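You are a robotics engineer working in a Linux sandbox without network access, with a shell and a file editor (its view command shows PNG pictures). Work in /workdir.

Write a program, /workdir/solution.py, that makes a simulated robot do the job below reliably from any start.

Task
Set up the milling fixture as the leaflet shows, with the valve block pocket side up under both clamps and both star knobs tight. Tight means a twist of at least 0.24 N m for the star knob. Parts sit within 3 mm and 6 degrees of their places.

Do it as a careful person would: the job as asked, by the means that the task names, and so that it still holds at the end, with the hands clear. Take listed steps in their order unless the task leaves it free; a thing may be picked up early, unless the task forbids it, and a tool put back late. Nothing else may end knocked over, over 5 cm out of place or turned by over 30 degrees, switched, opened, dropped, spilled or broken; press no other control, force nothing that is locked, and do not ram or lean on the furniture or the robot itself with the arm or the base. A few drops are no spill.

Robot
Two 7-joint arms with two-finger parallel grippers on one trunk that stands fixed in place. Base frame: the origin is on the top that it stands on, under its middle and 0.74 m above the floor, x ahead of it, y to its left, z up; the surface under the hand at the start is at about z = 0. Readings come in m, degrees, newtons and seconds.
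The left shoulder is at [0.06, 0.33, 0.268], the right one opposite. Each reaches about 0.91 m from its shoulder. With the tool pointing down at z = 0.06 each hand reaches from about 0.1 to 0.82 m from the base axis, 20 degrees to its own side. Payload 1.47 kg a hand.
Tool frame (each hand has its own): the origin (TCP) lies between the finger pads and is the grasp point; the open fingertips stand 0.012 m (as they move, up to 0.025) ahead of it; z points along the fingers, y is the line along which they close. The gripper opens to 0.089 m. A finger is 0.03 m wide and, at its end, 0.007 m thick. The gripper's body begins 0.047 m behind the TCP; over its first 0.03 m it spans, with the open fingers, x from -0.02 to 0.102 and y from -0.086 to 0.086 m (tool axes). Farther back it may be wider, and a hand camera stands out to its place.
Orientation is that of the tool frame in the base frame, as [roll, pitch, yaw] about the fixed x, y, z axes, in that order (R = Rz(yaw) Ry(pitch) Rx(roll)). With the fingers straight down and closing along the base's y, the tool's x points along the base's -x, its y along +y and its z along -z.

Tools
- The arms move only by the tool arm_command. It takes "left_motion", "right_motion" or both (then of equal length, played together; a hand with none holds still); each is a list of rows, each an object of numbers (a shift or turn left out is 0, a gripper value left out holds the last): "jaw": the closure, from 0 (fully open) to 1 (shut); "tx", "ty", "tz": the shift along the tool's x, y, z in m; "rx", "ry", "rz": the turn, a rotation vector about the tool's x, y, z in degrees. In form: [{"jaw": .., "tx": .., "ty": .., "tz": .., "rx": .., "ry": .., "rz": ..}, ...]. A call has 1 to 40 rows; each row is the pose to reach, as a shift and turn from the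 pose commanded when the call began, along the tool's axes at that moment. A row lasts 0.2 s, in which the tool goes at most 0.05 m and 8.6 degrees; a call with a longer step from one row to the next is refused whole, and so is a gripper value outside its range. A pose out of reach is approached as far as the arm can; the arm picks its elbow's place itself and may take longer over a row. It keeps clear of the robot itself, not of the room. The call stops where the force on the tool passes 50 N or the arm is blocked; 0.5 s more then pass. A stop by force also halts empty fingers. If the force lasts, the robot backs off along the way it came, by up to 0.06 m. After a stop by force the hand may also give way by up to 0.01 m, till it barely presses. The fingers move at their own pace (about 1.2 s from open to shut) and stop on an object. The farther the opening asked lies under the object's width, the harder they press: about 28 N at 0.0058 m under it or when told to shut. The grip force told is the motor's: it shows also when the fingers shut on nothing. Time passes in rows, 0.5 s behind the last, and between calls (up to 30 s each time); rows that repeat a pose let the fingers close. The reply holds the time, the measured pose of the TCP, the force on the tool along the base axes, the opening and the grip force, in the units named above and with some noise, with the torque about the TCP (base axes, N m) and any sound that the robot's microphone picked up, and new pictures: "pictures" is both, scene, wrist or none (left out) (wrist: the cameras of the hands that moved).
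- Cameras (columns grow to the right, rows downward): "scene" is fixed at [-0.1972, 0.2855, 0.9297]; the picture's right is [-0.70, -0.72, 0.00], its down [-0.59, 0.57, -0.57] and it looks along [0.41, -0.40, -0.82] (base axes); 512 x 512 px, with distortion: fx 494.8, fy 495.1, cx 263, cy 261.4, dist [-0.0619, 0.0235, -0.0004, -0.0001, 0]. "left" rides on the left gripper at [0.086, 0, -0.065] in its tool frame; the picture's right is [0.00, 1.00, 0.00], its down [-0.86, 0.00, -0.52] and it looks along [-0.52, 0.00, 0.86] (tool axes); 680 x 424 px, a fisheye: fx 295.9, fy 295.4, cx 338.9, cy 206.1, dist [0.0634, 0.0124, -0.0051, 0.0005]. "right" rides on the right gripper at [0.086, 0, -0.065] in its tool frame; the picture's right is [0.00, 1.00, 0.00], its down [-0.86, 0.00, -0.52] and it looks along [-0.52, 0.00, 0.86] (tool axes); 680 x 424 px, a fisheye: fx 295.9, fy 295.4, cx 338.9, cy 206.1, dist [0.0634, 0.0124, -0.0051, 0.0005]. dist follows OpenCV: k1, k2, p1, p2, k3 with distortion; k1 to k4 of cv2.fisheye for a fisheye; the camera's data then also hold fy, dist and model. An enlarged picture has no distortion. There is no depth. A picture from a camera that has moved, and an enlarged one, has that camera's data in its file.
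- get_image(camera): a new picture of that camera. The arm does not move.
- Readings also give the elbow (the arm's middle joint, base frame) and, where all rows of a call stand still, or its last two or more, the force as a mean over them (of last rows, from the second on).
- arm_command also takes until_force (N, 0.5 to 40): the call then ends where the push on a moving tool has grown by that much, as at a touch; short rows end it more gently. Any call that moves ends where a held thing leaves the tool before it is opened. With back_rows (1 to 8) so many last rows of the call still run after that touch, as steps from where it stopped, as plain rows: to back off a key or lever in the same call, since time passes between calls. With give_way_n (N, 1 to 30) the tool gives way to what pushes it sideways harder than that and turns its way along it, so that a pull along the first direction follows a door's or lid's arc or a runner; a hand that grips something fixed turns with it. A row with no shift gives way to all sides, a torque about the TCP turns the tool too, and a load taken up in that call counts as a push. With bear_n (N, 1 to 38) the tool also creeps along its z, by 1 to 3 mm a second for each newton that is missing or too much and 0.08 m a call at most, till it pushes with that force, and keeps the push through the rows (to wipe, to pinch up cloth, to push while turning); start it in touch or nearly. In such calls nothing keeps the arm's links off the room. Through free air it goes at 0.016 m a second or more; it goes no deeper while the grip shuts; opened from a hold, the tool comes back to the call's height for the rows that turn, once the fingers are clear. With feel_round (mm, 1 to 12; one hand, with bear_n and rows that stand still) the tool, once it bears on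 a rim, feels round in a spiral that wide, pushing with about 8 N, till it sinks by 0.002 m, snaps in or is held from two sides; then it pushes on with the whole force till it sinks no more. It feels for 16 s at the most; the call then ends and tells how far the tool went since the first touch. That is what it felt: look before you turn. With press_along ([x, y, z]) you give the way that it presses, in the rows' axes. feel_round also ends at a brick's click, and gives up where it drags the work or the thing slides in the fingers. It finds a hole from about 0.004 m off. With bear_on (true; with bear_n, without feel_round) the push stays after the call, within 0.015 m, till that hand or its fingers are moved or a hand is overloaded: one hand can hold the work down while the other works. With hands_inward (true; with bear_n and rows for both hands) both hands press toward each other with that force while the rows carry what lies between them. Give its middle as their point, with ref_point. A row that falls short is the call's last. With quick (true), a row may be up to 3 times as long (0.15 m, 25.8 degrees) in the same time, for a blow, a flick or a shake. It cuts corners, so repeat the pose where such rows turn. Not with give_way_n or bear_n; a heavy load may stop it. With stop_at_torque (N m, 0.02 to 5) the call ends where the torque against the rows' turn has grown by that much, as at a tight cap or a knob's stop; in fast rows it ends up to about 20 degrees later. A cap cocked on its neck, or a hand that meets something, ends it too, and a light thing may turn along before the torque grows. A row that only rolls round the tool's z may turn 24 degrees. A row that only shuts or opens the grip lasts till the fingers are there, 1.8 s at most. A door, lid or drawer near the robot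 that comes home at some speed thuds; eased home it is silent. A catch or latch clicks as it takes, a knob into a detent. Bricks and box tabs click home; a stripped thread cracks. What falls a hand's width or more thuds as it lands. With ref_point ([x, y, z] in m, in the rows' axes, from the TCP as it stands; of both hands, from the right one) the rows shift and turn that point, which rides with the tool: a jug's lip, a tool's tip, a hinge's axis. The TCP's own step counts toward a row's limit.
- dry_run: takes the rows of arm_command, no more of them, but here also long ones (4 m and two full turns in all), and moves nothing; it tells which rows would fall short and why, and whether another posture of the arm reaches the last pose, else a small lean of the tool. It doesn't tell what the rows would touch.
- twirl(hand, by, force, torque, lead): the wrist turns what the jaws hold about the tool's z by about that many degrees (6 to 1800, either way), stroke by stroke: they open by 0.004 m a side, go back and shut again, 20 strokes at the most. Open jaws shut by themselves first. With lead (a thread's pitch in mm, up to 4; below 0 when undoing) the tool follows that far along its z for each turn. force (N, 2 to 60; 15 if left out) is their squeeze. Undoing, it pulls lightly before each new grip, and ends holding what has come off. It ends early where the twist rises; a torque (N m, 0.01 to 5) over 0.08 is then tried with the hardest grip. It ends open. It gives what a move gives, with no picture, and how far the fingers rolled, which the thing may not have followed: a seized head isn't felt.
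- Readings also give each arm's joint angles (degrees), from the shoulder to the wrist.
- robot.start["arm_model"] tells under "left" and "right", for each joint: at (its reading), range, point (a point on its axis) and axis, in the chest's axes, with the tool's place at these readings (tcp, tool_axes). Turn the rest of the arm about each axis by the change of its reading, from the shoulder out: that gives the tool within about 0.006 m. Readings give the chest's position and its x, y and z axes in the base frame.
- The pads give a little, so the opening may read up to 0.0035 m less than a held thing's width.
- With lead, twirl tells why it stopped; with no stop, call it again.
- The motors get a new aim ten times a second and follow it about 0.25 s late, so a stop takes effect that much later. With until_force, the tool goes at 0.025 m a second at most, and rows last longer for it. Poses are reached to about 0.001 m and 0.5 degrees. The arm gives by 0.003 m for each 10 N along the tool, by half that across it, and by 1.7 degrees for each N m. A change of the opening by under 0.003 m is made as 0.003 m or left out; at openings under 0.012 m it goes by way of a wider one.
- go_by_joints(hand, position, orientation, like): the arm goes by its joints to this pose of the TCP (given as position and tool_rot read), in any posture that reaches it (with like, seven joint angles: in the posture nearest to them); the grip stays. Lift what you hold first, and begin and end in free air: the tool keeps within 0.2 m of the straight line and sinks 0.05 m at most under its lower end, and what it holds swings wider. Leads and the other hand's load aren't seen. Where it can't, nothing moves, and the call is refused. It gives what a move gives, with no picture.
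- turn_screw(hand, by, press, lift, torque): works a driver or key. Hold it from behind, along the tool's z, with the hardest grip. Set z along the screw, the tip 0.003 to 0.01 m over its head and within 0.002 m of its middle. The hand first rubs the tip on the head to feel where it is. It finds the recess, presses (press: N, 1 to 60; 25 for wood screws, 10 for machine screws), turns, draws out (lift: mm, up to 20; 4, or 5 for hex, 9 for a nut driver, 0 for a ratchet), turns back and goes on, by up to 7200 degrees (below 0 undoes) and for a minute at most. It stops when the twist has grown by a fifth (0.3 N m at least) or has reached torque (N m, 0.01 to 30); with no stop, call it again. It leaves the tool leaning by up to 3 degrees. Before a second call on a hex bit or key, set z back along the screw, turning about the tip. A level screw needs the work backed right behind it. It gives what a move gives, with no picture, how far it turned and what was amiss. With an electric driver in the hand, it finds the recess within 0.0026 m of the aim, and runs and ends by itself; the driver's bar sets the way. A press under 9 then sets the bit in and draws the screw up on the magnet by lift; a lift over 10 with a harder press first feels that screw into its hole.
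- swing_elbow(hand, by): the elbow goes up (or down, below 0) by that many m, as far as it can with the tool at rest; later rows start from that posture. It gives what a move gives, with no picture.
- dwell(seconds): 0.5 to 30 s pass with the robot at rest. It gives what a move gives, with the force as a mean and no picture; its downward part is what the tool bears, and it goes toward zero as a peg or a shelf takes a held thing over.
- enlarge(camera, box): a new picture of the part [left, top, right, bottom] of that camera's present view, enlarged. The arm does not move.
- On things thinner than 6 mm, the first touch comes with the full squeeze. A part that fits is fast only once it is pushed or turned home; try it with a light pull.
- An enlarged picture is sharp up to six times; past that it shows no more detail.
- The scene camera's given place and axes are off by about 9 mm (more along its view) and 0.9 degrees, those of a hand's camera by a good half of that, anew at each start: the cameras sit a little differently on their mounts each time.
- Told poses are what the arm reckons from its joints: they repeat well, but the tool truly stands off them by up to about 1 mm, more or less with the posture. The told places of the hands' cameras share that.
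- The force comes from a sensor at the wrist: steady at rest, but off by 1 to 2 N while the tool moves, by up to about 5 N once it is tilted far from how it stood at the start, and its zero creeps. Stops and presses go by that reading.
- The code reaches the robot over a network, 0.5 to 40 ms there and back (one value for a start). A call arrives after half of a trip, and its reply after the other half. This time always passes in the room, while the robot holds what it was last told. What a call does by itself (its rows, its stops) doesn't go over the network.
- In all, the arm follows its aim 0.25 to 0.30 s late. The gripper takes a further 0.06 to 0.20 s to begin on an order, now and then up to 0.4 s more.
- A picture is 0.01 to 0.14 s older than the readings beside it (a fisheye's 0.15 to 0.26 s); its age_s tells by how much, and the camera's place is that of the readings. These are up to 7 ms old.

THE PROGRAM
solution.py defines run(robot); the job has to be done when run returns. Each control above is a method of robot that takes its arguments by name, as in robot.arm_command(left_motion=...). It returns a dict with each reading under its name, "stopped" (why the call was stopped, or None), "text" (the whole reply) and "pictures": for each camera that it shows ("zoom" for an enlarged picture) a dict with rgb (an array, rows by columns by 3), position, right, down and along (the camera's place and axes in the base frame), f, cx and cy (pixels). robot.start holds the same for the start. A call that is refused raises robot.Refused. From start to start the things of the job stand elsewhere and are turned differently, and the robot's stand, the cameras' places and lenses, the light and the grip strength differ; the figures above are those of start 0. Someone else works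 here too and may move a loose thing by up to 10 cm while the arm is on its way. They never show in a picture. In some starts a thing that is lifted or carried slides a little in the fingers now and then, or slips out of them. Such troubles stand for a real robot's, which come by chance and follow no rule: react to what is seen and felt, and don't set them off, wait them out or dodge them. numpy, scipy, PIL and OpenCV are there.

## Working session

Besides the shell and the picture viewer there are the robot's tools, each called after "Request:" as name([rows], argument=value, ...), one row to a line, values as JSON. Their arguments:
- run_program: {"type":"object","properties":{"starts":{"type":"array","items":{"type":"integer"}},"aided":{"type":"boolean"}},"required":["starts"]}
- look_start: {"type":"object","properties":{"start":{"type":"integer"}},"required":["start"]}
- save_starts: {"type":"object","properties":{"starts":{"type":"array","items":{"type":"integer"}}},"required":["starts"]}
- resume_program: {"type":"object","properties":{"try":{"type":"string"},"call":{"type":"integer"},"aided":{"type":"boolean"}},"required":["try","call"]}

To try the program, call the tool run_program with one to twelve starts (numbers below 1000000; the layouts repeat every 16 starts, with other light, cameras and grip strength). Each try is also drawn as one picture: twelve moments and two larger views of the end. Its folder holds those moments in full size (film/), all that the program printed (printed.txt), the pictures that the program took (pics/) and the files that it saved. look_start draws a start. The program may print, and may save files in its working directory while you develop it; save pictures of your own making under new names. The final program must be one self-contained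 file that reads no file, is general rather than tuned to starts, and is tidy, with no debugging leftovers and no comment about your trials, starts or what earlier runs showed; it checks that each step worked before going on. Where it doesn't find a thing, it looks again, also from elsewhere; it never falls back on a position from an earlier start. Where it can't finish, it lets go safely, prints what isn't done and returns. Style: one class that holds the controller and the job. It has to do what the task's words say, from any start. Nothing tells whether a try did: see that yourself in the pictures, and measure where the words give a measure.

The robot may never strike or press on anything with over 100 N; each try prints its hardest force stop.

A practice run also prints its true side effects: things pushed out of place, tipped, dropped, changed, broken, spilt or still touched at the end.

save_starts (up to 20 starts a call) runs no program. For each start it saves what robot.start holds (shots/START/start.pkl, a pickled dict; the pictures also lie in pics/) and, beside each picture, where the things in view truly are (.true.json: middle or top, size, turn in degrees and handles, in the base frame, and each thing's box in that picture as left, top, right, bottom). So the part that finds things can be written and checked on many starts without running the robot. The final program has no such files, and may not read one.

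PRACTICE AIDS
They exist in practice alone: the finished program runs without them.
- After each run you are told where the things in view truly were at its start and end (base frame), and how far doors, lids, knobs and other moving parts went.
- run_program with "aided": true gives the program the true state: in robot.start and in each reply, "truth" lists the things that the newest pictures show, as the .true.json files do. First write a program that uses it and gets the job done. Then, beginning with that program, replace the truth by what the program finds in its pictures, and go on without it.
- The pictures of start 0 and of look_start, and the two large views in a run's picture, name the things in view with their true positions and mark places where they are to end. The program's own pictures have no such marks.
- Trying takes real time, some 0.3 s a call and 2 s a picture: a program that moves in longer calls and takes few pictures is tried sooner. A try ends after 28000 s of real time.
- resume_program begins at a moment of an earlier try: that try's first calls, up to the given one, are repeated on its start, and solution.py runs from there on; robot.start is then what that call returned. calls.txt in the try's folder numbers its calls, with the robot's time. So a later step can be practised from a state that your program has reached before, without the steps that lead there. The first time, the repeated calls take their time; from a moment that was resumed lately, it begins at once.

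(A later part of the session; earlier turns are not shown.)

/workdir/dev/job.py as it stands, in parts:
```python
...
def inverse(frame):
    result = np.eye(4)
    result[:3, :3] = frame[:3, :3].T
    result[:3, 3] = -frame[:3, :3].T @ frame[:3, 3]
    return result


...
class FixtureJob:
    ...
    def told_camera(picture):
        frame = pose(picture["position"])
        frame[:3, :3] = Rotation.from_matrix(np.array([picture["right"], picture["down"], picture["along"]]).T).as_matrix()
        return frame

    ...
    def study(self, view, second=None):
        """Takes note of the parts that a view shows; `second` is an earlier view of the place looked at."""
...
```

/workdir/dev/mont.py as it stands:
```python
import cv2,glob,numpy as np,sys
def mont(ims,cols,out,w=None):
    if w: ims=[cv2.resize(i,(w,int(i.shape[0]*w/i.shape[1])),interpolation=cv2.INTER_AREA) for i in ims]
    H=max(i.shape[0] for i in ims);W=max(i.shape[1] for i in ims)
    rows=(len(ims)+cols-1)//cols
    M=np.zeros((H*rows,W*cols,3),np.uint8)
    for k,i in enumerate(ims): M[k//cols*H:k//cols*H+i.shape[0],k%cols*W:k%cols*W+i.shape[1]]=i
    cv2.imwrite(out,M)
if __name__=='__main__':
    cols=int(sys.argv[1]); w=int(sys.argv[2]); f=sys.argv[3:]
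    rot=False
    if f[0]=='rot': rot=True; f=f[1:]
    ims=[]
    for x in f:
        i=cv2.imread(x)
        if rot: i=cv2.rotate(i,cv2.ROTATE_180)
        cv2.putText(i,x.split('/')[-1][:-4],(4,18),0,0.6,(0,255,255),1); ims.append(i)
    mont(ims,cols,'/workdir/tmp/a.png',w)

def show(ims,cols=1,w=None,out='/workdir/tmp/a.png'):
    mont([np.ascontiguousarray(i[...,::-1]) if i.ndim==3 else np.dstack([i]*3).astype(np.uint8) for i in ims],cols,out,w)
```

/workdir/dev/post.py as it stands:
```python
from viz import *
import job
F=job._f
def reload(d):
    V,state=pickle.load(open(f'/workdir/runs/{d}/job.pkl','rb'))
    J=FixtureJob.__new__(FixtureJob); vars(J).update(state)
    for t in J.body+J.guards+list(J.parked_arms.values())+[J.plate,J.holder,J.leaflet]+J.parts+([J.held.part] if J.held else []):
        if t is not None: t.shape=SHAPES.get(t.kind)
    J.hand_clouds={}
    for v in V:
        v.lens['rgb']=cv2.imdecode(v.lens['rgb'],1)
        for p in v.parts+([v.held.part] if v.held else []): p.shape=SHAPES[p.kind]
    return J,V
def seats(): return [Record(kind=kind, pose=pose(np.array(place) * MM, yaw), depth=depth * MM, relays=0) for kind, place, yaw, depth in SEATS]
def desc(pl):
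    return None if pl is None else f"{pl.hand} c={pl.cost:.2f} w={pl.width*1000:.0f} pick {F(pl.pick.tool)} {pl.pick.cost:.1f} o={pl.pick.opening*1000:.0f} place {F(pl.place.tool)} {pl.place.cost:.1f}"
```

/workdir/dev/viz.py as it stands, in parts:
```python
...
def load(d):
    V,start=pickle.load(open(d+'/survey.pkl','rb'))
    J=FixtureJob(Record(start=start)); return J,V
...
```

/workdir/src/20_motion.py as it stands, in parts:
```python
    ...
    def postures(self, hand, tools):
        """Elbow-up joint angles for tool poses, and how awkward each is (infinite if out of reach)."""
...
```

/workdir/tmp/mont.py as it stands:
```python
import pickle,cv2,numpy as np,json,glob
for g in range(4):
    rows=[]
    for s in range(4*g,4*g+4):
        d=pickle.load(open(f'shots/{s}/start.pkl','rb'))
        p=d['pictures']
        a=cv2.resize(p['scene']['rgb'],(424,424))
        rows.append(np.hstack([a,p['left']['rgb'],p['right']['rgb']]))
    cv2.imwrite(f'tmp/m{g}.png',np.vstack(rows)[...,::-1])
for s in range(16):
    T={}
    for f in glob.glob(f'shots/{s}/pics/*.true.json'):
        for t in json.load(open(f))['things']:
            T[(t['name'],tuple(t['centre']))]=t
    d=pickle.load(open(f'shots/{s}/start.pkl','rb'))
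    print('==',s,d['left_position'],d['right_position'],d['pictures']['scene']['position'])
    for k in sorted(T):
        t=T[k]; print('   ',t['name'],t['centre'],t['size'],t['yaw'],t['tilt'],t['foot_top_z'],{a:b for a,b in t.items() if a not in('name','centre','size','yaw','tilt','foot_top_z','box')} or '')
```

```bash
cd /workdir && ls runs/024_start2/s0* | tail -5; python3 dev/mont.py 4 400 $(ls runs/024_start2/s0*.jpg | tail -4) $(ls runs/024_start3/s0*.jpg | sed -n '21,24p'); cp tmp/a.png tmp/b.png; ls runs/024_start6/pics | tail -4; grep -v guess runs/024_start6/log.txt | grep "^tile\|^inspect\|True$" | cut -c1-170 | head -70
```

```text
runs/024_start2/s017_seat.jpg
runs/024_start2/s018_hover.jpg
runs/024_start2/s019_hold.jpg
runs/024_start2/s020_seat.jpg
runs/024_start2/s021_hold.jpg
193_zoom.json
193_zoom.png
197_zoom.json
197_zoom.png
tile [ 0.28 -0.06  0.  ] 1 {'block', 'thick pin', 'post', 'clamp', 'ball', 'washer', 'knob', 'button', 'thin pin'}
  blob [ 0.3943 -0.0701  0.025 ] 2148 True False (clamp, 1, [ 0.3975 -0.0737  0.006 ], 0.867, 1.495) True
  blob [ 0.1667 -0.1539  0.025 ] 214 True False (button, 1, [ 0.1657 -0.1552  0.0125], 0.8299, 1.425) True
inspect [0.4114 0.0207 0.025 ]
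  blob [0.4004 0.0085 0.025 ] 108 True True (thick pin, 1, [0.4066 0.0177 0.023 ], 0.7882, 1.414) True
inspect [ 0.37   -0.1979  0.025 ]
  blob [ 0.3556 -0.198   0.025 ] 339 True True (post, 1, [ 0.3667 -0.189   0.028 ], 0.8557, 1.56) True
tile [0.3  0.18 0.  ] 0.7006 {'block', 'post', 'clamp', 'washer', 'ball', 'knob', 'button', 'thin pin'}
  blob [0.3533 0.2289 0.025 ] 1121 True False (knob, 1, [0.3538 0.2297 0.014 ], 0.8882, 1.491) True
  blob [0.3205 0.114  0.025 ] 1084 True False (knob, 1, [0.3204 0.1139 0.014 ], 0.9048, 1.502) True
inspect [0.1146 0.1667 0.025 ]
  blob [0.1137 0.1634 0.025 ] 6289 True True (block, 1, [0.1169 0.1707 0.0121], 0.908, 1.847) True
tile [ 0.28 -0.3   0.  ] 0.5485 {'post', 'clamp', 'washer', 'ball', 'button', 'thin pin'}
  blob [ 0.4449 -0.3324  0.025 ] 565 True False (washer, 1, [ 0.4395 -0.3255  0.032 ], 0.8874, 1.55) True
  blob [ 0.4542 -0.2661  0.025 ] 555 True False (washer, 1, [ 0.4486 -0.2741  0.032 ], 0.8966, 1.559) True
  blob [ 0.3866 -0.3145  0.025 ] 80 True False (thin pin, 1, [ 0.3819 -0.3154  0.029 ], 0.8007, 1.402) True
  blob [ 0.1846 -0.2863  0.025 ] 23 True False (button, 1, [ 0.1756 -0.2825  0.0125], 0.812, 1.406) True
inspect [ 0.2762 -0.372   0.025 ]
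tile [ 0.48 -0.28  0.  ] 0.4057 {'post', 'clamp', 'button', 'ball'}
tile [ 0.12 -0.08  0.  ] 0.3436 {'post', 'clamp', 'button', 'ball'}
inspect [0.047  0.0379 0.025 ]
inspect [ 0.1458 -0.2174  0.025 ]
  blob [ 0.1294 -0.2176  0.025 ] 280 True True (post, 1, [ 0.1462 -0.2082  0.028 ], 0.814, 1.594) True
tile [ 0.18 -0.54  0.  ] 0.2835 {'ball', 'clamp', 'button'}
tile [ 0.44 -0.6   0.  ] 0.2281 {'ball', 'clamp', 'button'}
  blob [ 0.3806 -0.4595  0.025 ] 230 True False (button, 1, [ 0.3794 -0.4573  0.0125], 0.8564, 1.452) True
inspect [ 0.4441 -0.7889  0.025 ]
tile [0.44 0.42 0.  ] 0.1912 {'ball', 'clamp'}
  blob [0.3069 0.4005 0.025 ] 2022 True False (clamp, 1, [0.2973 0.4002 0.006 ], 0.845, 1.467) True
inspect [0.2745 0.3948 0.025 ]
inspect [0.5448 0.2601 0.025 ]
inspect [0.378  0.6572 0.025 ]
inspect [0.4818 0.682  0.025 ]
inspect [0.5536 0.6871 0.025 ]
inspect [0.5485 0.7003 0.025 ]
inspect [0.2643 0.674  0.025 ]
inspect [0.342  0.6897 0.025 ]
inspect [0.3968 0.6924 0.025 ]
inspect [0.4367 0.6933 0.025 ]
inspect [0.5036 0.703  0.025 ]
inspect [0.6178 0.7029 0.025 ]
inspect [0.4353 0.7748 0.025 ]
inspect [0.3469 0.7669 0.025 ]
inspect [0.2815 0.7085 0.025 ]
inspect [0.5578 0.7646 0.025 ]
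inspect [0.6479 0.7047 0.025 ]
inspect [0.1777 0.6753 0.025 ]
inspect [0.3845 0.7845 0.025 ]
```

View /workdir/tmp/b.png

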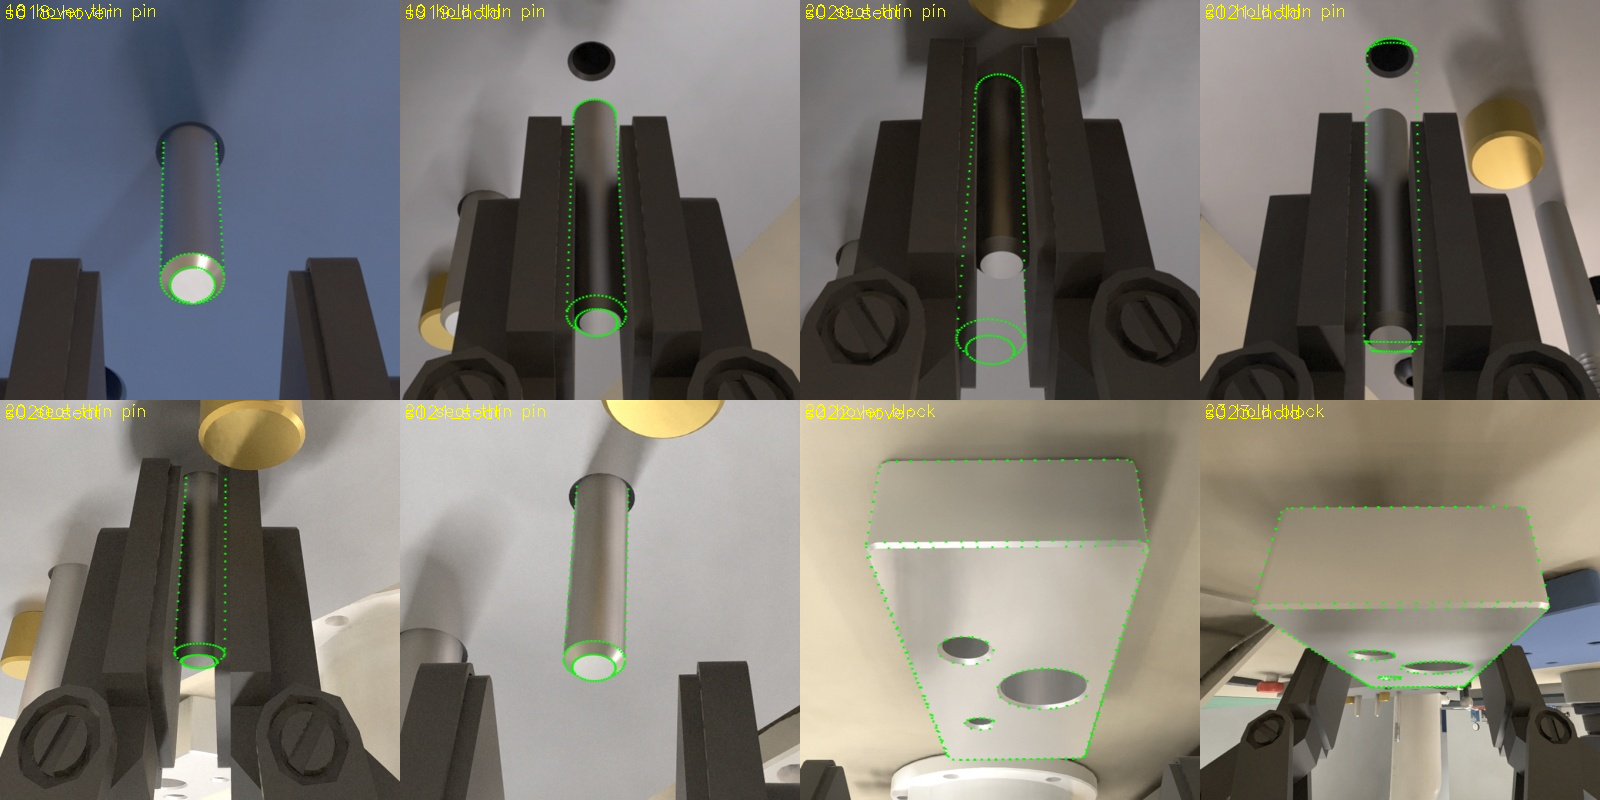

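View /workdir/runs/024_start3/film.png

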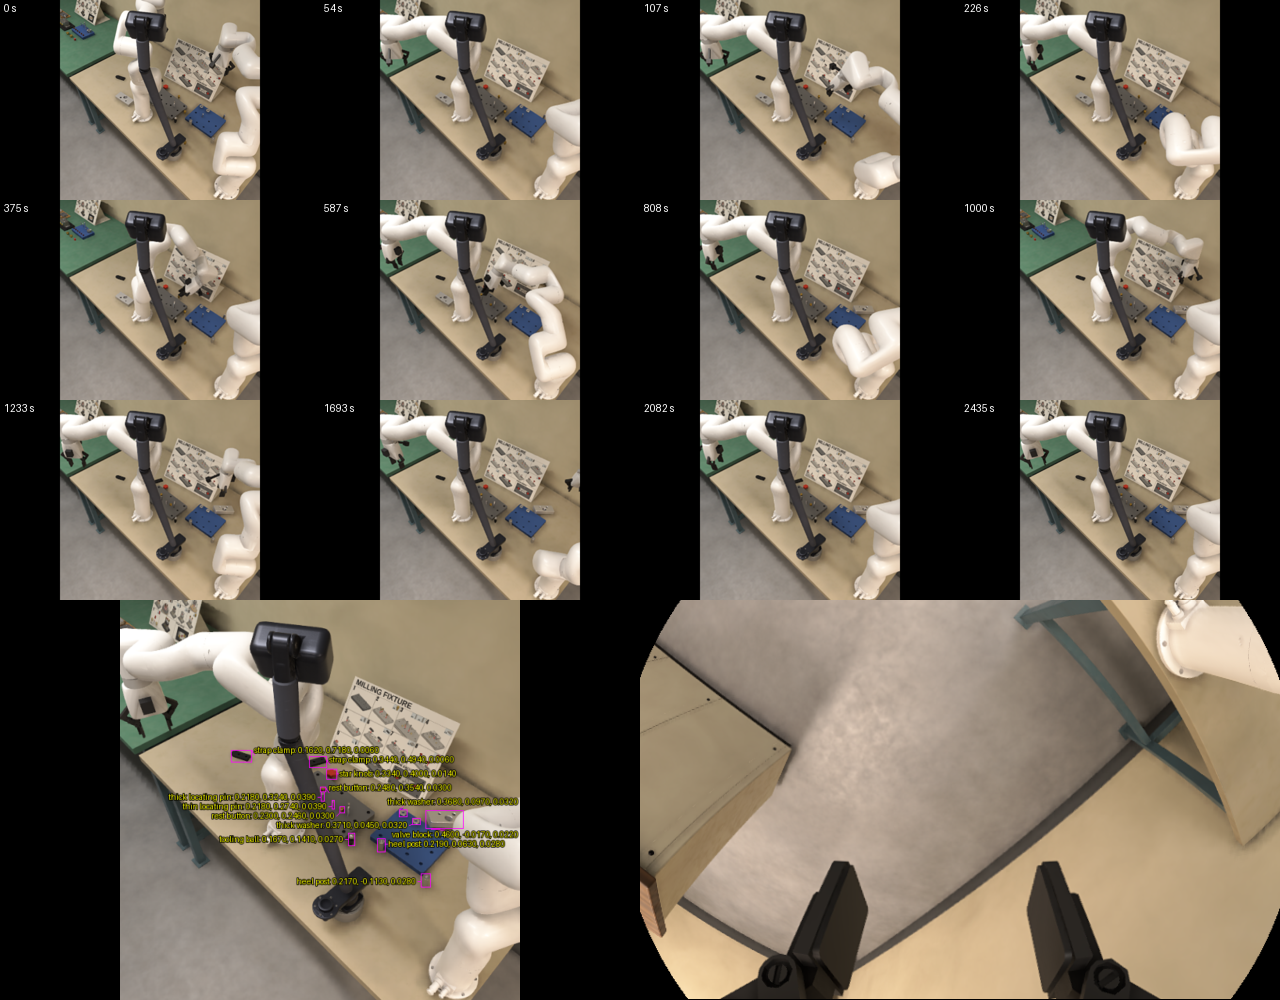

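```bash
cd /workdir && ls -la --time-style=full-iso runs/024_start6 | cut -c30-; ls -la --time-style=full-iso runs/024_start6/pics | sed -n '4,5p;$p' | cut -c30-; for s in 7 12 2 3 8; do stat -c '%y %n' runs/024_start$s/film.png; done; cat src/30_camera.py src/35_edges.py; grep -n "wall" src/*.py
```

```text
4096 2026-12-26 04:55:48.037312164 +0000 .
4096 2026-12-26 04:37:29.485259646 +0000 ..
3400 1970-01-01 00:00:00.000000000 +0000 calls.txt
4096 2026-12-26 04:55:48.009312162 +0000 film
2811 1970-01-01 00:00:00.000000000 +0000 film.png
8305 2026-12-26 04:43:11.909276016 +0000 log.txt
4096 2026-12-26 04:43:02.729275577 +0000 pics
   0 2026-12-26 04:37:13.814059128 +0000 printed.txt
6999 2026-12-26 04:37:13.351072638 +0000 solution.py
71 1970-01-01 00:00:00.000000000 +0000 000_left.json
10 1970-01-01 00:00:00.000000000 +0000 000_left.png
15 1970-01-01 00:00:00.000000000 +0000 197_zoom.png
1970-01-01 00:00:00.000000000 +0000 runs/024_start7/film.png
1970-01-01 00:00:00.000000000 +0000 runs/024_start12/film.png
1970-01-01 00:00:00.000000000 +0000 runs/024_start2/film.png
1970-01-01 00:00:00.000000000 +0000 runs/024_start3/film.png
1970-01-01 00:00:00.000000000 +0000 runs/024_start8/film.png
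    # -------------------------------------------------------------------------------------- cameras

    @staticmethod
    def told_camera(picture):
        frame = pose(picture["position"])
        frame[:3, :3] = Rotation.from_matrix(np.array([picture["right"], picture["down"], picture["along"]]).T).as_matrix()
        return frame

    def camera(self, view):
        return view.told @ self.mount_errors[view.hand]

    @staticmethod
    def pixels(lens, points):
        """Projects points given in the camera's frame."""
        if lens.get("model") == "fisheye":
            aside = norm(points[..., :2]) + 1e-12
            angle = np.arctan2(aside, points[..., 2])
            scale = angle * np.polyval(np.r_[lens["dist"][::-1], 1], angle ** 2) / aside
        else:
            scale = 1 / np.maximum(points[..., 2], 1e-3)
        return points[..., :2] * scale[..., None] * (lens["f"], lens.get("fy", lens["f"])) + (lens["cx"], lens["cy"])

    def project(self, view, points):
        return self.pixels(view.lens, apply(inverse(self.camera(view)), points))

    def on_level(self, view, pixels, height):
        """Where the rays through pixels of an enlarged picture meet a level plane."""
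        camera, lens = self.camera(view), view.lens
        flat = (np.asarray(pixels, float) - (lens["cx"], lens["cy"])) / lens["f"]
        rays = np.concatenate([flat, np.ones(flat.shape[:-1] + (1,))], -1) @ camera[:3, :3].T
        return camera[:3, 3] + rays * ((height - camera[2, 3]) / np.minimum(rays[..., 2:], -0.05))

    def photograph(self, hand, points=None):
        """A picture from a hand: enlarged round the given points, else the camera's whole view."""
        self.state = self.robot.dwell(seconds=0.5)
        if points is None:
            lens = self.robot.get_image(camera=hand)["pictures"][hand]
        else:
            camera = self.tool(hand) @ self.mounts[hand] @ self.mount_errors[hand]
            seen = self.pixels(self.lenses[hand], apply(inverse(camera), points))
            size = np.array(self.lenses[hand]["rgb"].shape[1::-1])
            half = np.clip(np.ptp(seen, axis=0).max() / 2, 55, 170)
            centre = np.clip((seen.min(0) + seen.max(0)) / 2, half, size - half)
            window = [int(v) for v in np.r_[centre - half, centre + half]]
            lens = self.robot.enlarge(camera=hand, box=window)["pictures"]["zoom"]
        return Record(hand=hand, lens=lens, told=self.told_camera(lens), tool=self.tool(hand), gap=self.gap(hand),
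                      held=self.held and Record(**vars(self.held)), cache={},
                      joints={side: np.array(self.state[side + "_joint angles"]) for side in HANDS})

    def viewpoints(self, target, span, slant=0, hands=HANDS, lowest=0.0):
        """Reachable tool poses that look at a target from a distance, best first; `slant` is from the vertical."""
        found = []
        for hand in hands:
            tools, costs = [], []
            for lean in (31, 20, 10, 0, -10, -20):
                for yaw in range(0, 360, 15):
                    camera = tool_pose((0, 0, 0), yaw, lean) @ self.mounts[hand]
                    sight = camera[:3, :3] @ unit(np.array([0, -0.1, 1]))
                    tools.append(tool_pose(target - span * sight - camera[:3, 3], yaw, lean))
                    costs.append(abs(np.degrees(np.arccos(-sight[2])) - slant) / 15)
            tools = np.array(tools)
            costs = costs + self.postures(hand, tools)[1] + 0.5 * (hand in self.parked)
            costs += 0.4 * np.abs(wrap(np.array([yaw_and_lean(t)[0] for t in tools]) - yaw_and_lean(self.tool(hand))[0])) / 180
            good = np.flatnonzero(np.isfinite(costs) & (tools[:, 2, 3] >= lowest))
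            if len(good):
                room = np.minimum(*self.clearance(hand, tools[good], FULL_GAP))
                eyes = (tools[good] @ self.mounts[hand])[:, None, :3, 3]
                sights = target + UP * 0.006 + unit(eyes - target) * np.geomspace(0.006, 0.8 * span, 14)[:, None]
                costs[good] += 2 * (self.room(hand, sights, self.parts, table=False) < 0)
                found += [Record(hand=hand, tool=tools[k], cost=costs[k]) for k in good[room > TRAVEL_ROOM]]
        return sorted(found, key=lambda viewpoint: viewpoint.cost)

    # ---------------------------------------------------------------------------------- edge fitting

    @staticmethod
    def colours(view):
        """The picture as log brightness and two log colour ratios."""
        if "colours" not in view.cache:
            red, green, blue = cv2.split(np.log(view.lens["rgb"].astype(np.float32) + 16))
            view.cache["colours"] = cv2.merge([(red + green + blue) / 3, red - blue, 2 * green - red - blue])
        return view.cache["colours"]

    def edge_map(self, view, level):
        """Edge strength, and edge direction as a doubled-angle vector, at a pyramid level."""
        if level not in view.cache:
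            image = self.colours(view) * np.float32([1, 0.7, 0.4])
            for _ in range(level):
                image = cv2.pyrDown(image)
            image = cv2.GaussianBlur(image, (0, 0), 1.1 if level == 0 else 0.7)
            gx, gy = (cv2.Sobel(image, cv2.CV_32F, k, 1 - k, scale=1 / 8) for k in (1, 0))
            xx, xy, yy = (gx * gx).sum(2), (gx * gy).sum(2), (gy * gy).sum(2)
            floor = max(2.5 * np.sqrt(np.percentile((xx + yy)[::3, ::3], 40)), 0.008 * 1.4 ** level)
            soft = cv2.morphologyEx(xx + yy, cv2.MORPH_OPEN, cv2.getStructuringElement(cv2.MORPH_ELLIPSE, (9, 9)))
            floor = floor ** 2 + 3 * np.minimum(soft, 4 * floor ** 2)
            view.cache[level] = Record(strength=np.sqrt((xx + yy) / floor),
                                       direction=cv2.merge([xx - yy, 2 * xy]) / (xx + yy + floor)[..., None],
                                       tensor=cv2.merge([xx, xy, yy]) / floor[..., None])
        return view.cache[level]

    @staticmethod
    def sample(image, pixels):
        """Bilinear values of an image at pixels (n x m x 2); zero outside it."""
        pixels = np.clip(pixels, -9, 9999).astype(np.float32)
        return np.concatenate([cv2.remap(image, pixels[k:k + 30000], None, cv2.INTER_LINEAR)
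                               for k in range(0, len(pixels), 30000)])

    def paint(self, view, mask, frame, clouds, value=1):
        """Fills the outlines of convex point clouds, given in a frame, into a mask of the picture."""
        to_camera = inverse(self.camera(view)) @ frame
        for cloud in clouds:
            points = apply(to_camera, cloud)
            points = points[points[:, 2] > 0.004]
            if len(points) > 2:
                outline = cv2.convexHull(np.clip(self.pixels(view.lens, points), -2e4, 2e4).astype(np.int32))
                cv2.fillConvexPoly(mask, outline, value)
        return mask

    def blank(self, view):
        return np.zeros(view.lens["rgb"].shape[:2], np.uint8)

    def unobstructed(self, view):
        """Where the picture shows the room rather than the hand or what it holds."""
        if "open" not in view.cache:
            mask = self.paint(view, self.blank(view), view.tool, [box_points(b, 10) for b in finger_boxes(view.gap) + [HAND_BOXES[0]]])
            if view.held:
                self.paint(view, mask, view.tool @ view.held.in_hand, view.held.part.shape.corners)
            for hand, angles in view.joints.items():
                joints = self.chain(hand, angles[None])[1][0]
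                self.paint(view, mask, np.eye(4), [(joints[pair, None] + LINK_BALL).reshape(-1, 3)
                                                   for pair in ([1, 2], [2, 3], [3, 4])])
            rows, columns = np.indices(mask.shape)
            rim = norm(self.pixels(view.lens, np.array([np.tan(LENS_FIELD), 0, 1])) - (view.lens["cx"], view.lens["cy"]))
            mask[np.hypot(columns - view.lens["cx"], rows - view.lens["cy"]) > rim] = 1
            spread = view.lens["f"] * (0.02 if view.hand in self.calibrated else 0.07)
            view.cache["open"] = (cv2.distanceTransform(1 - mask, cv2.DIST_L2, 3) > spread).astype(np.float32)
        return view.cache["open"]

    def outline(self, view, thing, frame, others=(), limit=400):
        """The edge points of a thing that a view should show, in the thing's frame, with their weights."""
        model = thing.shape
        eye = apply(inverse(frame), self.camera(view)[:3, 3])
        sight = unit(eye - model.points)
        one, other = (model.one * sight).sum(1), (model.other * sight).sum(1)
        rim = (one > 0) != (other > 0)
        chosen = np.flatnonzero(rim | (model.sharp & (one > 0.1) & (other > 0.1)))
        weights = (model.length * np.where(rim, 1, 0.5) * norm(np.cross(model.tangents, sight)))[chosen]
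        if len(chosen) > limit:
            marks = np.cumsum(weights)
            chosen = chosen[np.searchsorted(marks, (np.arange(limit) + 0.5) * marks[-1] / limit)]
            weights = np.full(limit, marks[-1] / limit)
        rays = model.points[chosen, None] + sight[chosen, None] * RAY_STEPS[:, None]
        seen = distance(model.solids, rays).min(1) > -0.8 * MM
        chosen, weights, rays = chosen[seen], weights[seen], rays[seen]
        across = unit(np.cross(model.tangents[chosen], unit(eye - model.middle)))
        weights = weights / (0.4 + 2 * (across @ across.T) ** 16 @ weights / (weights.sum() + 1e-9))
        seen = np.ones(len(chosen), bool)
        for blocker in others:
            if blocker is not thing and norm(middle(blocker) - frame[:3, 3]) < blocker.shape.reach + 2 * model.reach + 0.05:
                seen &= distance(blocker.shape.solids, apply(inverse(blocker.pose) @ frame, rays)).min(1) > -0.5 * MM
        return Record(points=model.points[chosen[seen]], tangents=model.tangents[chosen[seen]], weights=weights[seen],
                      whole=weights.sum())

    def drawn(self, view, outline, frames):
        """Pixels of an outline at several poses, with the edge normals there."""
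        frames = inverse(self.camera(view)) @ np.asarray(frames)
        turn = frames[:, :3, :3].transpose(0, 2, 1)
        points = outline.points @ turn + frames[:, None, :3, 3]
        pixels = self.pixels(view.lens, points)
        along = unit(self.pixels(view.lens, points + 0.3 * MM * outline.tangents @ turn) - pixels)
        return pixels, along[..., ::-1] * (1, -1)

    def agreement(self, view, pixels, normals, level):
        """How well the picture's edges lie along model edges, point by point, from -1 to 1."""
        found = self.sample(self.edge_map(view, level).direction, pixels / 2 ** level)
        x, y = normals[..., 0], normals[..., 1]
        return found[..., 0] * (x * x - y * y) + found[..., 1] * 2 * x * y

    def openness(self, view, thing, pixels):
        if view.held and thing is view.held.part:
            return self.sample(np.ones_like(self.unobstructed(view)), pixels)
        return self.sample(self.unobstructed(view), pixels)

    def scale(self, view, point):
        """Pixels per metre at a point."""
        return view.lens["f"] / norm(self.camera(view)[:3, 3] - point)

    def match(self, view, thing, frame, others=()):
        """The mean edge agreement of a thing at a pose, the share of it in view, and its length in view (mm)."""
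        outline = self.outline(view, thing, frame, others)
        if len(outline.points) < 5:
            return Record(score=0.0, share=0.0, length=0.0)
        pixels, normals = self.drawn(view, outline, [frame])
        weights = outline.weights * self.openness(view, thing, pixels)[0]
        level = int(self.scale(view, frame[:3, 3]) > 5000)
        shifts = np.array([-1, 0, 1])[:, None, None] * 2 ** level
        score = self.agreement(view, pixels + shifts * normals, normals, level).max(0)
        return Record(score=score @ weights / (weights.sum() + 1e-9), share=weights.sum() / outline.whole,
                      length=weights.sum())

    def sweep(self, view, thing, frames, axes, span, others=(), step=None):
        """Slides each pose along two axes (base frame) over a span; gives the best place and score of each."""
        scale = self.scale(view, frames[0][:3, 3])
        step = step or max(span / 14, 1.2 / scale)
        level = int(np.clip(np.log2(step * scale / 1.1), 0, 4))
        ticks = np.arange(-int(span / step), int(span / step) + 1) * step
        grid = np.stack(np.meshgrid(ticks, ticks), -1).reshape(-1, 2)
        found = []
        for frame in frames:
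            outline = self.outline(view, thing, frame, others, 110)
            if len(outline.points) < 5:
                continue
            pixels, normals = self.drawn(view, outline, [frame] + [shifted(frame, axis * MM) for axis in axes])
            spots = pixels[0] + np.tensordot(grid / MM, pixels[1:] - pixels[0], 1)
            weights = outline.weights * self.openness(view, thing, spots)
            scores = (self.agreement(view, spots, normals[0], level) * weights).sum(1)
            scores /= np.maximum(weights.sum(1), max(0.7 * outline.weights.sum(), 0.4 * outline.whole))
            found.append((scores.max(), shifted(frame, grid[scores.argmax()] @ np.asarray(axes))))
        return sorted(found, key=lambda entry: -entry[0])

    def edge_hits(self, view, thing, frame, others, reach):
        """For the visible edge points of a thing, the nearest clear edge of the picture within `reach` pixels."""
        outline = self.outline(view, thing, frame, others, 1500 if thing.kind == "plate" else 400)
        if len(outline.points) == 0:
            return Record(points=np.zeros((0, 3)), normals=np.zeros((0, 2)), pixels=np.zeros((0, 2)), weights=np.zeros(0))
        pixels, normals = (values[0] for values in self.drawn(view, outline, [frame]))
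        level = int(np.clip(np.log2(reach / 3), 0, 3))
        ticks = np.linspace(-reach, reach, 25)
        tensor = self.sample(self.edge_map(view, level).tensor, (pixels[:, None] + ticks[:, None] * normals[:, None]) / 2 ** level)
        x, y = normals[:, :1], normals[:, 1:]
        across = np.sqrt(np.maximum(tensor[..., 0] * x * x + 2 * tensor[..., 1] * x * y + tensor[..., 2] * y * y, 0))
        clean = across ** 2 / (tensor[..., 0] + tensor[..., 2] + 1)
        peak = (across[:, 1:-1] >= across[:, :-2]) & (across[:, 1:-1] > across[:, 2:])
        merit = peak * (clean ** 2 * across ** 0.3 * np.exp(-(ticks / reach) ** 2))[:, 1:-1]
        row, best = np.arange(len(pixels)), merit.argmax(1) + 1
        before, at, after = (across[row, best + k] for k in (-1, 0, 1))
        offset = ticks[best] + (ticks[1] - ticks[0]) * np.clip(0.5 * (before - after) / (before - 2 * at + after - 1e-9), -1, 1)
        weights = outline.weights / outline.weights.mean() * peak[row, best - 1] * clean[row, best] ** 2
        return Record(points=outline.points, normals=normals, pixels=pixels + offset[:, None] * normals,
                      weights=weights * self.openness(view, thing, pixels[None])[0])

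    def settle(self, views, thing, poses, spread, others=(), reach=2 * MM):
        """Fits parameters, held near zero by their spreads, so that a thing's edges meet those of the pictures.

        `poses(values)` gives the thing's pose as each of the views should show it.
        """
        spread = np.array(spread, float)
        values = np.zeros(len(spread))
        for stage in (1, 0.6, 0.35, 0.2, 0.0, 0.0):
            frames = poses(values)
            reaches = [max(stage * reach * self.scale(view, frame[:3, 3]), 2.0) for view, frame in zip(views, frames)]
            hits = [self.edge_hits(view, thing, frame, others, r) for view, frame, r in zip(views, frames, reaches)]
            weights = np.concatenate([hit.weights for hit in hits])

            def misses(trial):
                return np.concatenate([((self.project(view, apply(frame, hit.points)) - hit.pixels) * hit.normals).sum(1) / (0.3 * r)
                                       for view, frame, hit, r in zip(views, poses(trial), hits, reaches)])

            miss = misses(values)
            slope = np.stack([(misses(values + 0.01 * step) - miss) / 0.01 for step in np.diag(spread)], 1)
            change = np.zeros(len(spread))
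            for _ in range(6):
                trust = EDGE_TRUST * weights / (1 + (miss + slope @ change) ** 2) ** 2
                change = -np.linalg.solve(slope.T * trust @ slope + np.eye(len(spread)), slope.T * trust @ miss + values / spread)
            values = values + change * spread
        return values

    def refine(self, views, thing, frame, spread, others=(), reach=2 * MM):
        """The pose that fits best; the spreads are for shifts along and turns about the base axes."""
        spread = np.maximum(np.array(spread, float), 1e-4) * np.r_[[MM] * 3, [np.radians(1)] * 3]
        pivot = pose(apply(frame, thing.shape.middle))

        def moved(values):
            return pivot @ twist(values) @ inverse(pivot) @ frame

        return moved(self.settle(views, thing, lambda values: [moved(values)] * len(views), spread, others, reach))

src/10_init.py:45:        self.wall = 0.70
src/20_motion.py:66:        """For each set of points (n x m x 3), the least distance to the table, the wall and the things."""
src/20_motion.py:68:        result = self.wall - points[..., 0].max(1)
src/42_parts.py:10:            mask[(x < 0) | (x > self.wall - 0.03) | (np.abs(y) > BENCH_HALF_WIDTH)] = 1
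```

```bash
cd /workdir && cat dev/dbg.py | head -60; python3 -c "
import cv2;print(cv2.imread('runs/024_start6/pics/197_zoom.png').shape)"; dmesg 2>/dev/null | tail -5; cat /sys/fs/cgroup/memory.events 2>/dev/null; sed -n '/^inspect \[ 0.2762/,/^tile/p' runs/024_start6/log.txt | cut -c1-150; grep -n "0.27.. -0.37" runs/024_start6/log.txt | head; cat src/40_furniture.py
```

```text
import pickle, time, traceback, os
np.set_printoptions(suppress=True, linewidth=200, precision=4)
LOG = []
def _f(x):
    if isinstance(x, Record): return '{' + ' '.join(f'{k}={_f(v)}' for k, v in vars(x).items()) + '}'
    if isinstance(x, dict): return '{' + ' '.join(f'{k}={_f(v)}' for k, v in x.items()) + '}'
    if isinstance(x, np.ndarray) and x.shape == (4, 4): return f'<{(x[:3, 3] * 1000).round(1)} yaw {yaw_and_lean(x)[0]:.1f} lean {yaw_and_lean(x)[1]:.1f}>' if x[2, 2] < 0 else f'<{(x[:3, 3] * 1000).round(1)} yaw {heading(x[:3, 0]):.1f} z {x[:3, 2].round(3)}>'
    if isinstance(x, (float, np.floating)): return f'{x:.4g}'
    if isinstance(x, (tuple, list)): return '(' + ', '.join(map(_f, x)) + ')'
    return str(x)
def log(*a):
    line = ' '.join(map(_f, a))
    if os.environ.get('SHOWLOG'): print(line)
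    elif LOG:
        with open('log.txt', 'a') as f: f.write(line + '\n')
SNAPS = []
def snap(tag, J, v, thing, frame):
    if not LOG: return
    im = v.lens['rgb']; s = 400 / im.shape[1]
    out = cv2.resize(im, None, fx=s, fy=s, interpolation=cv2.INTER_AREA)
    out = (255 * (out / 255.) ** 0.7).astype(np.uint8)
    o = J.outline(v, thing, frame, J.things() if tag != 'hold' else (), limit=300)
    if len(o.points):
        for x, y in (J.project(v, apply(frame, o.points)) + 0.5) * s - 0.5:
            if 0 <= x < 400 and 0 <= y < 400: cv2.circle(out, (int(x * 16), int(y * 16)), 8, (0, 255, 0), -1, cv2.LINE_AA, 4)
    cv2.putText(out, f'{len(SNAPS)} {tag} {thing.kind}', (4, 16), 0, 0.55, (255, 255, 0), 1)
    cv2.imwrite(f's{len(SNAPS):03d}_{tag}.jpg', out[..., ::-1])
    log('      [snap', len(SNAPS), ']')
    SNAPS.append(1)
(680, 680, 3)
inspect [ 0.2762 -0.372   0.025 ]
      [view 19 ]
      guess thin pin -0 [ 0.2785 -0.3583  0.004 ] {score=0.4324 share=1 length=86.91} 0.2185 0.498
  blob [ 0.2779 -0.373   0.025 ] 361 True True (thin pin, -0, [ 0.2785 -0.3583  0.004 ], 0.4324, 0.498) False
tile [ 0.48 -0.28  0.  ] 0.4057 {'post', 'clamp', 'button', 'ball'}
102:      guess ball 1 [ 0.2771 -0.3725  0.0275] {score=0.6692 share=1 length=127.8} 1 1.264
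103:      guess thick pin 1 [ 0.274  -0.3733  0.023 ] {score=0.493 share=1 length=82.83} 0.7421 0.967
104:      guess washer 1 [ 0.2759 -0.3774  0.003 ] {score=0.4494 share=0.8904 length=165.7} 1 1.054
105:      guess thin pin 1 [ 0.276  -0.3717  0.023 ] {score=0.4704 share=1 length=56.47} 0.5958 0.8708
106:      guess post -1 [ 0.2779 -0.3735  0.028 ] {score=0.4858 share=0.9568 length=178.6} 1 1.093
109:      guess post 1 [ 0.2777 -0.3756  0.028 ] {score=0.3917 share=0.95 length=173.5} 1 0.9982
110:  blob [ 0.2762 -0.372   0.025 ] 281 True False (ball, 1, [ 0.2771 -0.3725  0.0275], 0.6692, 1.264) False
148:inspect [ 0.2762 -0.372   0.025 ]
151:  blob [ 0.2779 -0.373   0.025 ] 361 True True (thin pin, -0, [ 0.2785 -0.3583  0.004 ], 0.4324, 0.498) False
201:  blob [ 0.2726 -0.3778  0.025 ] 40 False False None None
    # ---------------------------------------------------------------------- plate, holder and leaflet

    def plan_view(self, view, height, step=1.5 * MM):
        """The bench as seen on a level plane: its colours, where they are valid, and the pixels' places."""
        x, y = np.meshgrid(np.arange(0.0, 0.62, step), np.arange(-0.85, 0.85, step))
        places = np.stack([x, y, np.full_like(x, height)], -1)
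        pixels = self.project(view, places)
        return self.sample(self.colours(view), pixels), self.sample(self.unobstructed(view), pixels) > 0.99, places

    def spot_plate(self, view):
        """The plate's pose from the pattern of its dark holes and screws, or None."""
        colours, valid, places = self.plan_view(view, PLATE_TOP * MM)
        light = cv2.GaussianBlur(colours[..., 0], (0, 0), 1.5)
        dark = cv2.morphologyEx(light, cv2.MORPH_BLACKHAT, np.ones((13, 13), np.uint8))
        dark = cv2.GaussianBlur(dark, (0, 0), 1.5) * cv2.erode(valid.astype(np.uint8), np.ones((9, 9), np.uint8))
        peaks = (dark == cv2.dilate(dark, np.ones((11, 11), np.uint8))) & (dark > 0.2) & (places[..., 0] < 0.45)
        spots = (places[peaks][:, :2] @ (1, 1j))[np.argsort(-dark[peaks])[:120]]
        pattern = PLATE_MARKS[:, :2] @ (1, 1j)
        best = (6.5, None)
        for a, b in zip(*np.nonzero(np.triu(np.abs(pattern[:, None] - pattern)) > 0.11)):
            ratio = (spots - spots[:, None]) / (pattern[b] - pattern[a])
            first, second = np.nonzero(np.abs(np.abs(ratio) - 1) < 0.05)
            if len(first):
                laid = spots[first, None] + ratio[first, second, None] * (pattern - pattern[a])
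                scores = (1 - (np.abs(laid[..., None] - spots).min(2) / 0.006) ** 2).clip(0).sum(1)
                if scores.max() > best[0]:
                    k = scores.argmax()
                    origin = spots[first[k]] - ratio[first[k], second[k]] * pattern[a]
                    best = (scores[k], pose((origin.real, origin.imag, 0), np.degrees(np.angle(ratio[first[k], second[k]]))))
        return best[1]

    def dark_disc(self, view, place, radius):
        """The pixel at the middle of a level dark disc near a place, or None if it isn't seen whole."""
        step = 0.2 * MM
        ticks = np.arange(-75, 76) * step
        pixels = self.project(view, place + np.stack([*np.meshgrid(ticks, ticks), np.zeros((151, 151))], -1))
        valid = self.sample(self.unobstructed(view), pixels) > 0.99
        if not valid[50:100, 50:100].all():
            return None
        light = np.exp(cv2.GaussianBlur(self.sample(self.colours(view), pixels)[..., 0], (0, 0), 1.0))
        dark = (light < (np.percentile(light[50:100, 50:100], 10) + np.median(light[valid])) / 2) | ~valid
        labels = cv2.connectedComponents(dark.astype(np.uint8))[1]
        label = np.bincount(labels[50:100, 50:100].ravel(), minlength=2)[1:].argmax() + 1
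        rims = cv2.findContours((labels == label).astype(np.uint8), cv2.RETR_EXTERNAL, cv2.CHAIN_APPROX_NONE)[0]
        if not rims or len(rims[0]) < 40:
            return None
        centre = cv2.fitEllipse(rims[0])[0]
        radii = norm(rims[0][:, 0] - centre) * step
        if abs(radii.mean() - radius) > 0.9 * MM or radii.std() > 0.3 * MM:
            return None
        return self.project(view, place + np.r_[(np.array(centre) - 75) * step, 0])

    def spot_holder(self, view):
        """The holder's pose from its blue top, or None unless all of it is in view."""
        colours, valid, places = self.plan_view(view, HOLDER_TOP * MM)
        blue = (colours[..., 1] < np.median(colours[valid][:, 1]) - 0.65) & valid
        count, labels, stats, _ = cv2.connectedComponentsWithStats(blue.astype(np.uint8))
        if count < 2:
            return None
        top = places[labels == 1 + stats[1:, cv2.CC_STAT_AREA].argmax()]
        (x, y), sides, yaw = cv2.minAreaRect(top[:, :2].astype(np.float32) * 1000)
        if norm(np.sort(sides) - (170, 210)) > 22:
            return None
        holder = self.thing("holder", None)
        starts = [pose((x * MM, y * MM, 0), yaw + 90 * (sides[1] > sides[0]) + half) for half in (0, 180)]
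        frames = [self.refine([view], holder, self.sweep(view, holder, [start], np.eye(3)[:2], 0.014)[0][1],
                              (8, 8, 4, 0, 0, 3), reach=5 * MM) for start in starts]
        return max(frames, key=lambda frame: self.match(view, holder, frame).score)

    def spot_leaflet(self, views):
        """The pose of the leaflet's sheet, which leans back behind the plate, and how well it matches."""
        leaflet = self.thing("leaflet", None)
        behind = self.plate.pose[:3, 3] * (1, 1, 0)
        frames = np.array([pose(behind + (x, y, 0), yaw, -LEAFLET_SLOPE) for x in np.arange(0.10, 0.33, 0.008)
                           for y in np.arange(-0.24, 0.24, 0.008) for yaw in np.arange(-16, 17, 2.0)])
        scores = np.zeros(len(frames))
        for view in views:
            outline = self.outline(view, leaflet, frames[len(frames) // 2], limit=60)
            pixels, normals = self.drawn(view, outline, frames)
            scores += (self.agreement(view, pixels, normals, 1) * self.openness(view, leaflet, pixels)).mean(1)
        found = []
        for k in np.argsort(-scores)[:6]:
            frame = self.refine(views, leaflet, frames[k], (10, 10, 3, 0, 1, 3), reach=0.008)
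            matches = [self.match(view, leaflet, frame) for view in views]
            found.append((sum(m.score * m.share for m in matches) / max(sum(m.share for m in matches), 0.8), frame))
        return max(found, key=lambda entry: entry[0])

    def calibrate(self, hand, views):
        """Finds how a hand's camera truly sits, and with it the plate, from views of the plate's holes."""
        seen = []
        for view in views:
            frame = self.spot_plate(view)
            if frame is not None:
                discs = [(mark[:3], self.dark_disc(view, apply(frame, mark[:3]), mark[3])) for mark in PLATE_MARKS]
                discs = [disc for disc in discs if disc[1] is not None]
                if len(discs) >= 5:
                    seen.append((view, *map(np.array, zip(*discs))))
        if len(seen) < 3:
            return False
        flat = pose(self.plate.pose[:3, 3] * (1, 1, 0), heading(self.plate.pose[:3, 0]))
        spread = np.r_[[6 * MM] * 3, [0.012] * 3, 0.02, 0.02, 0.5 * MM, 0.002, 0.002, 0.05,
                       np.tile([0.3 * MM] * 3 + [0.0006] * 3, len(seen))]

        def misses(values):
            errors = values[12:].reshape(-1, 6)
            return np.concatenate([(self.pixels(view.lens, apply(inverse(view.told @ twist(error) @ twist(values[:6]))
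                                                                 @ flat @ twist(values[6:12]), marks)) - pixels).ravel() / 0.4
                                   for (view, marks, pixels), error in zip(seen, errors)] + [values / spread])

        fit = least_squares(misses, np.zeros(len(spread)), x_scale=spread)
        fit = least_squares(misses, fit.x, x_scale=spread, loss="soft_l1", f_scale=2)
        if np.median(np.abs(fit.fun)) > 1.5:
            return False
        self.mount_errors[hand] = twist(fit.x[:6])
        self.plates[hand] = self.plate.pose = flat @ twist(fit.x[6:12])
        self.calibrated.add(hand)
        return True
```

```bash
cd /workdir/dev && cat > t22.py <<'E'
from post import *
import json,resource,faulthandler
faulthandler.dump_traceback_later(60,exit=True)
J,V=reload('024_start8'); J.failures=[]; J.parts=[]; J.doubts=[]
hand='left'
for name in ('193','197'):
    L=json.load(open(f'../runs/024_start6/pics/{name}_zoom.json')); L['rgb']=cv2.imread(f'../runs/024_start6/pics/{name}_zoom.png')[...,::-1].copy()
    told=J.told_camera(L)
    tool=told@inverse(J.mounts[hand])
    v=Record(hand=hand,lens=L,told=told,tool=tool,gap=0.089,held=None,cache={},joints={'left':J.postures('left',[tool])[0][0],'right':V[-1].joints['right']})
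    t=time.time(); J.study(v,Record(place=np.array([0.3845,0.7845,0.025]),view=v)); print(time.time()-t,resource.getrusage(0).ru_maxrss/1e3)
    print(sum(getattr(x,'nbytes',0) if not isinstance(x,Record) else sum(y.nbytes for y in vars(x).values()) for x in v.cache.values())/1e6)
E
SHOWLOG=1 python3 t22.py | cut -c1-150; cd ..; python3 - <<'E'
import cv2,numpy as np,glob
fs=sorted(glob.glob('runs/024_start6/pics/*_zoom.png'))
print(len(fs))
ims=[cv2.resize(cv2.imread(f),(400,400)) for f in (fs[-1],fs[-2],fs[-8])]
import pickle
cv2.imwrite('tmp/a.png',np.hstack(ims+[cv2.resize(cv2.imread(fs[19-(47-len(fs))]),(400,400))]))
E
```

```text
  blob [0.162  0.7538 0.025 ] 4391 False False None None
  blob [0.262  0.6786 0.025 ] 83 False False None None
0.23482298851013184 343.996
22.1952
      guess knob 1 [0.4356 0.6899 0.014 ] {score=0.3089 share=0.7147 length=150.4} 0.9966 0.9083
      guess knob 0 [0.4245 0.6899 0.0175] {score=0.275 share=0.8396 length=222.7} 1 0.8914
      guess knob 0 [0.4339 0.6921 0.0175] {score=0.2622 share=0.7168 length=199.8} 1 0.8743
      guess knob 0.5 [0.4097 0.6963 0.0153] {score=0.2441 share=1 length=198.2} 1 0.8559
  blob [0.418  0.7085 0.025 ] 30 True False (knob, 1, [0.4356 0.6899 0.014 ], 0.3089, 0.9083) False
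0.4961733818054199 376.464
24.9696
44
```

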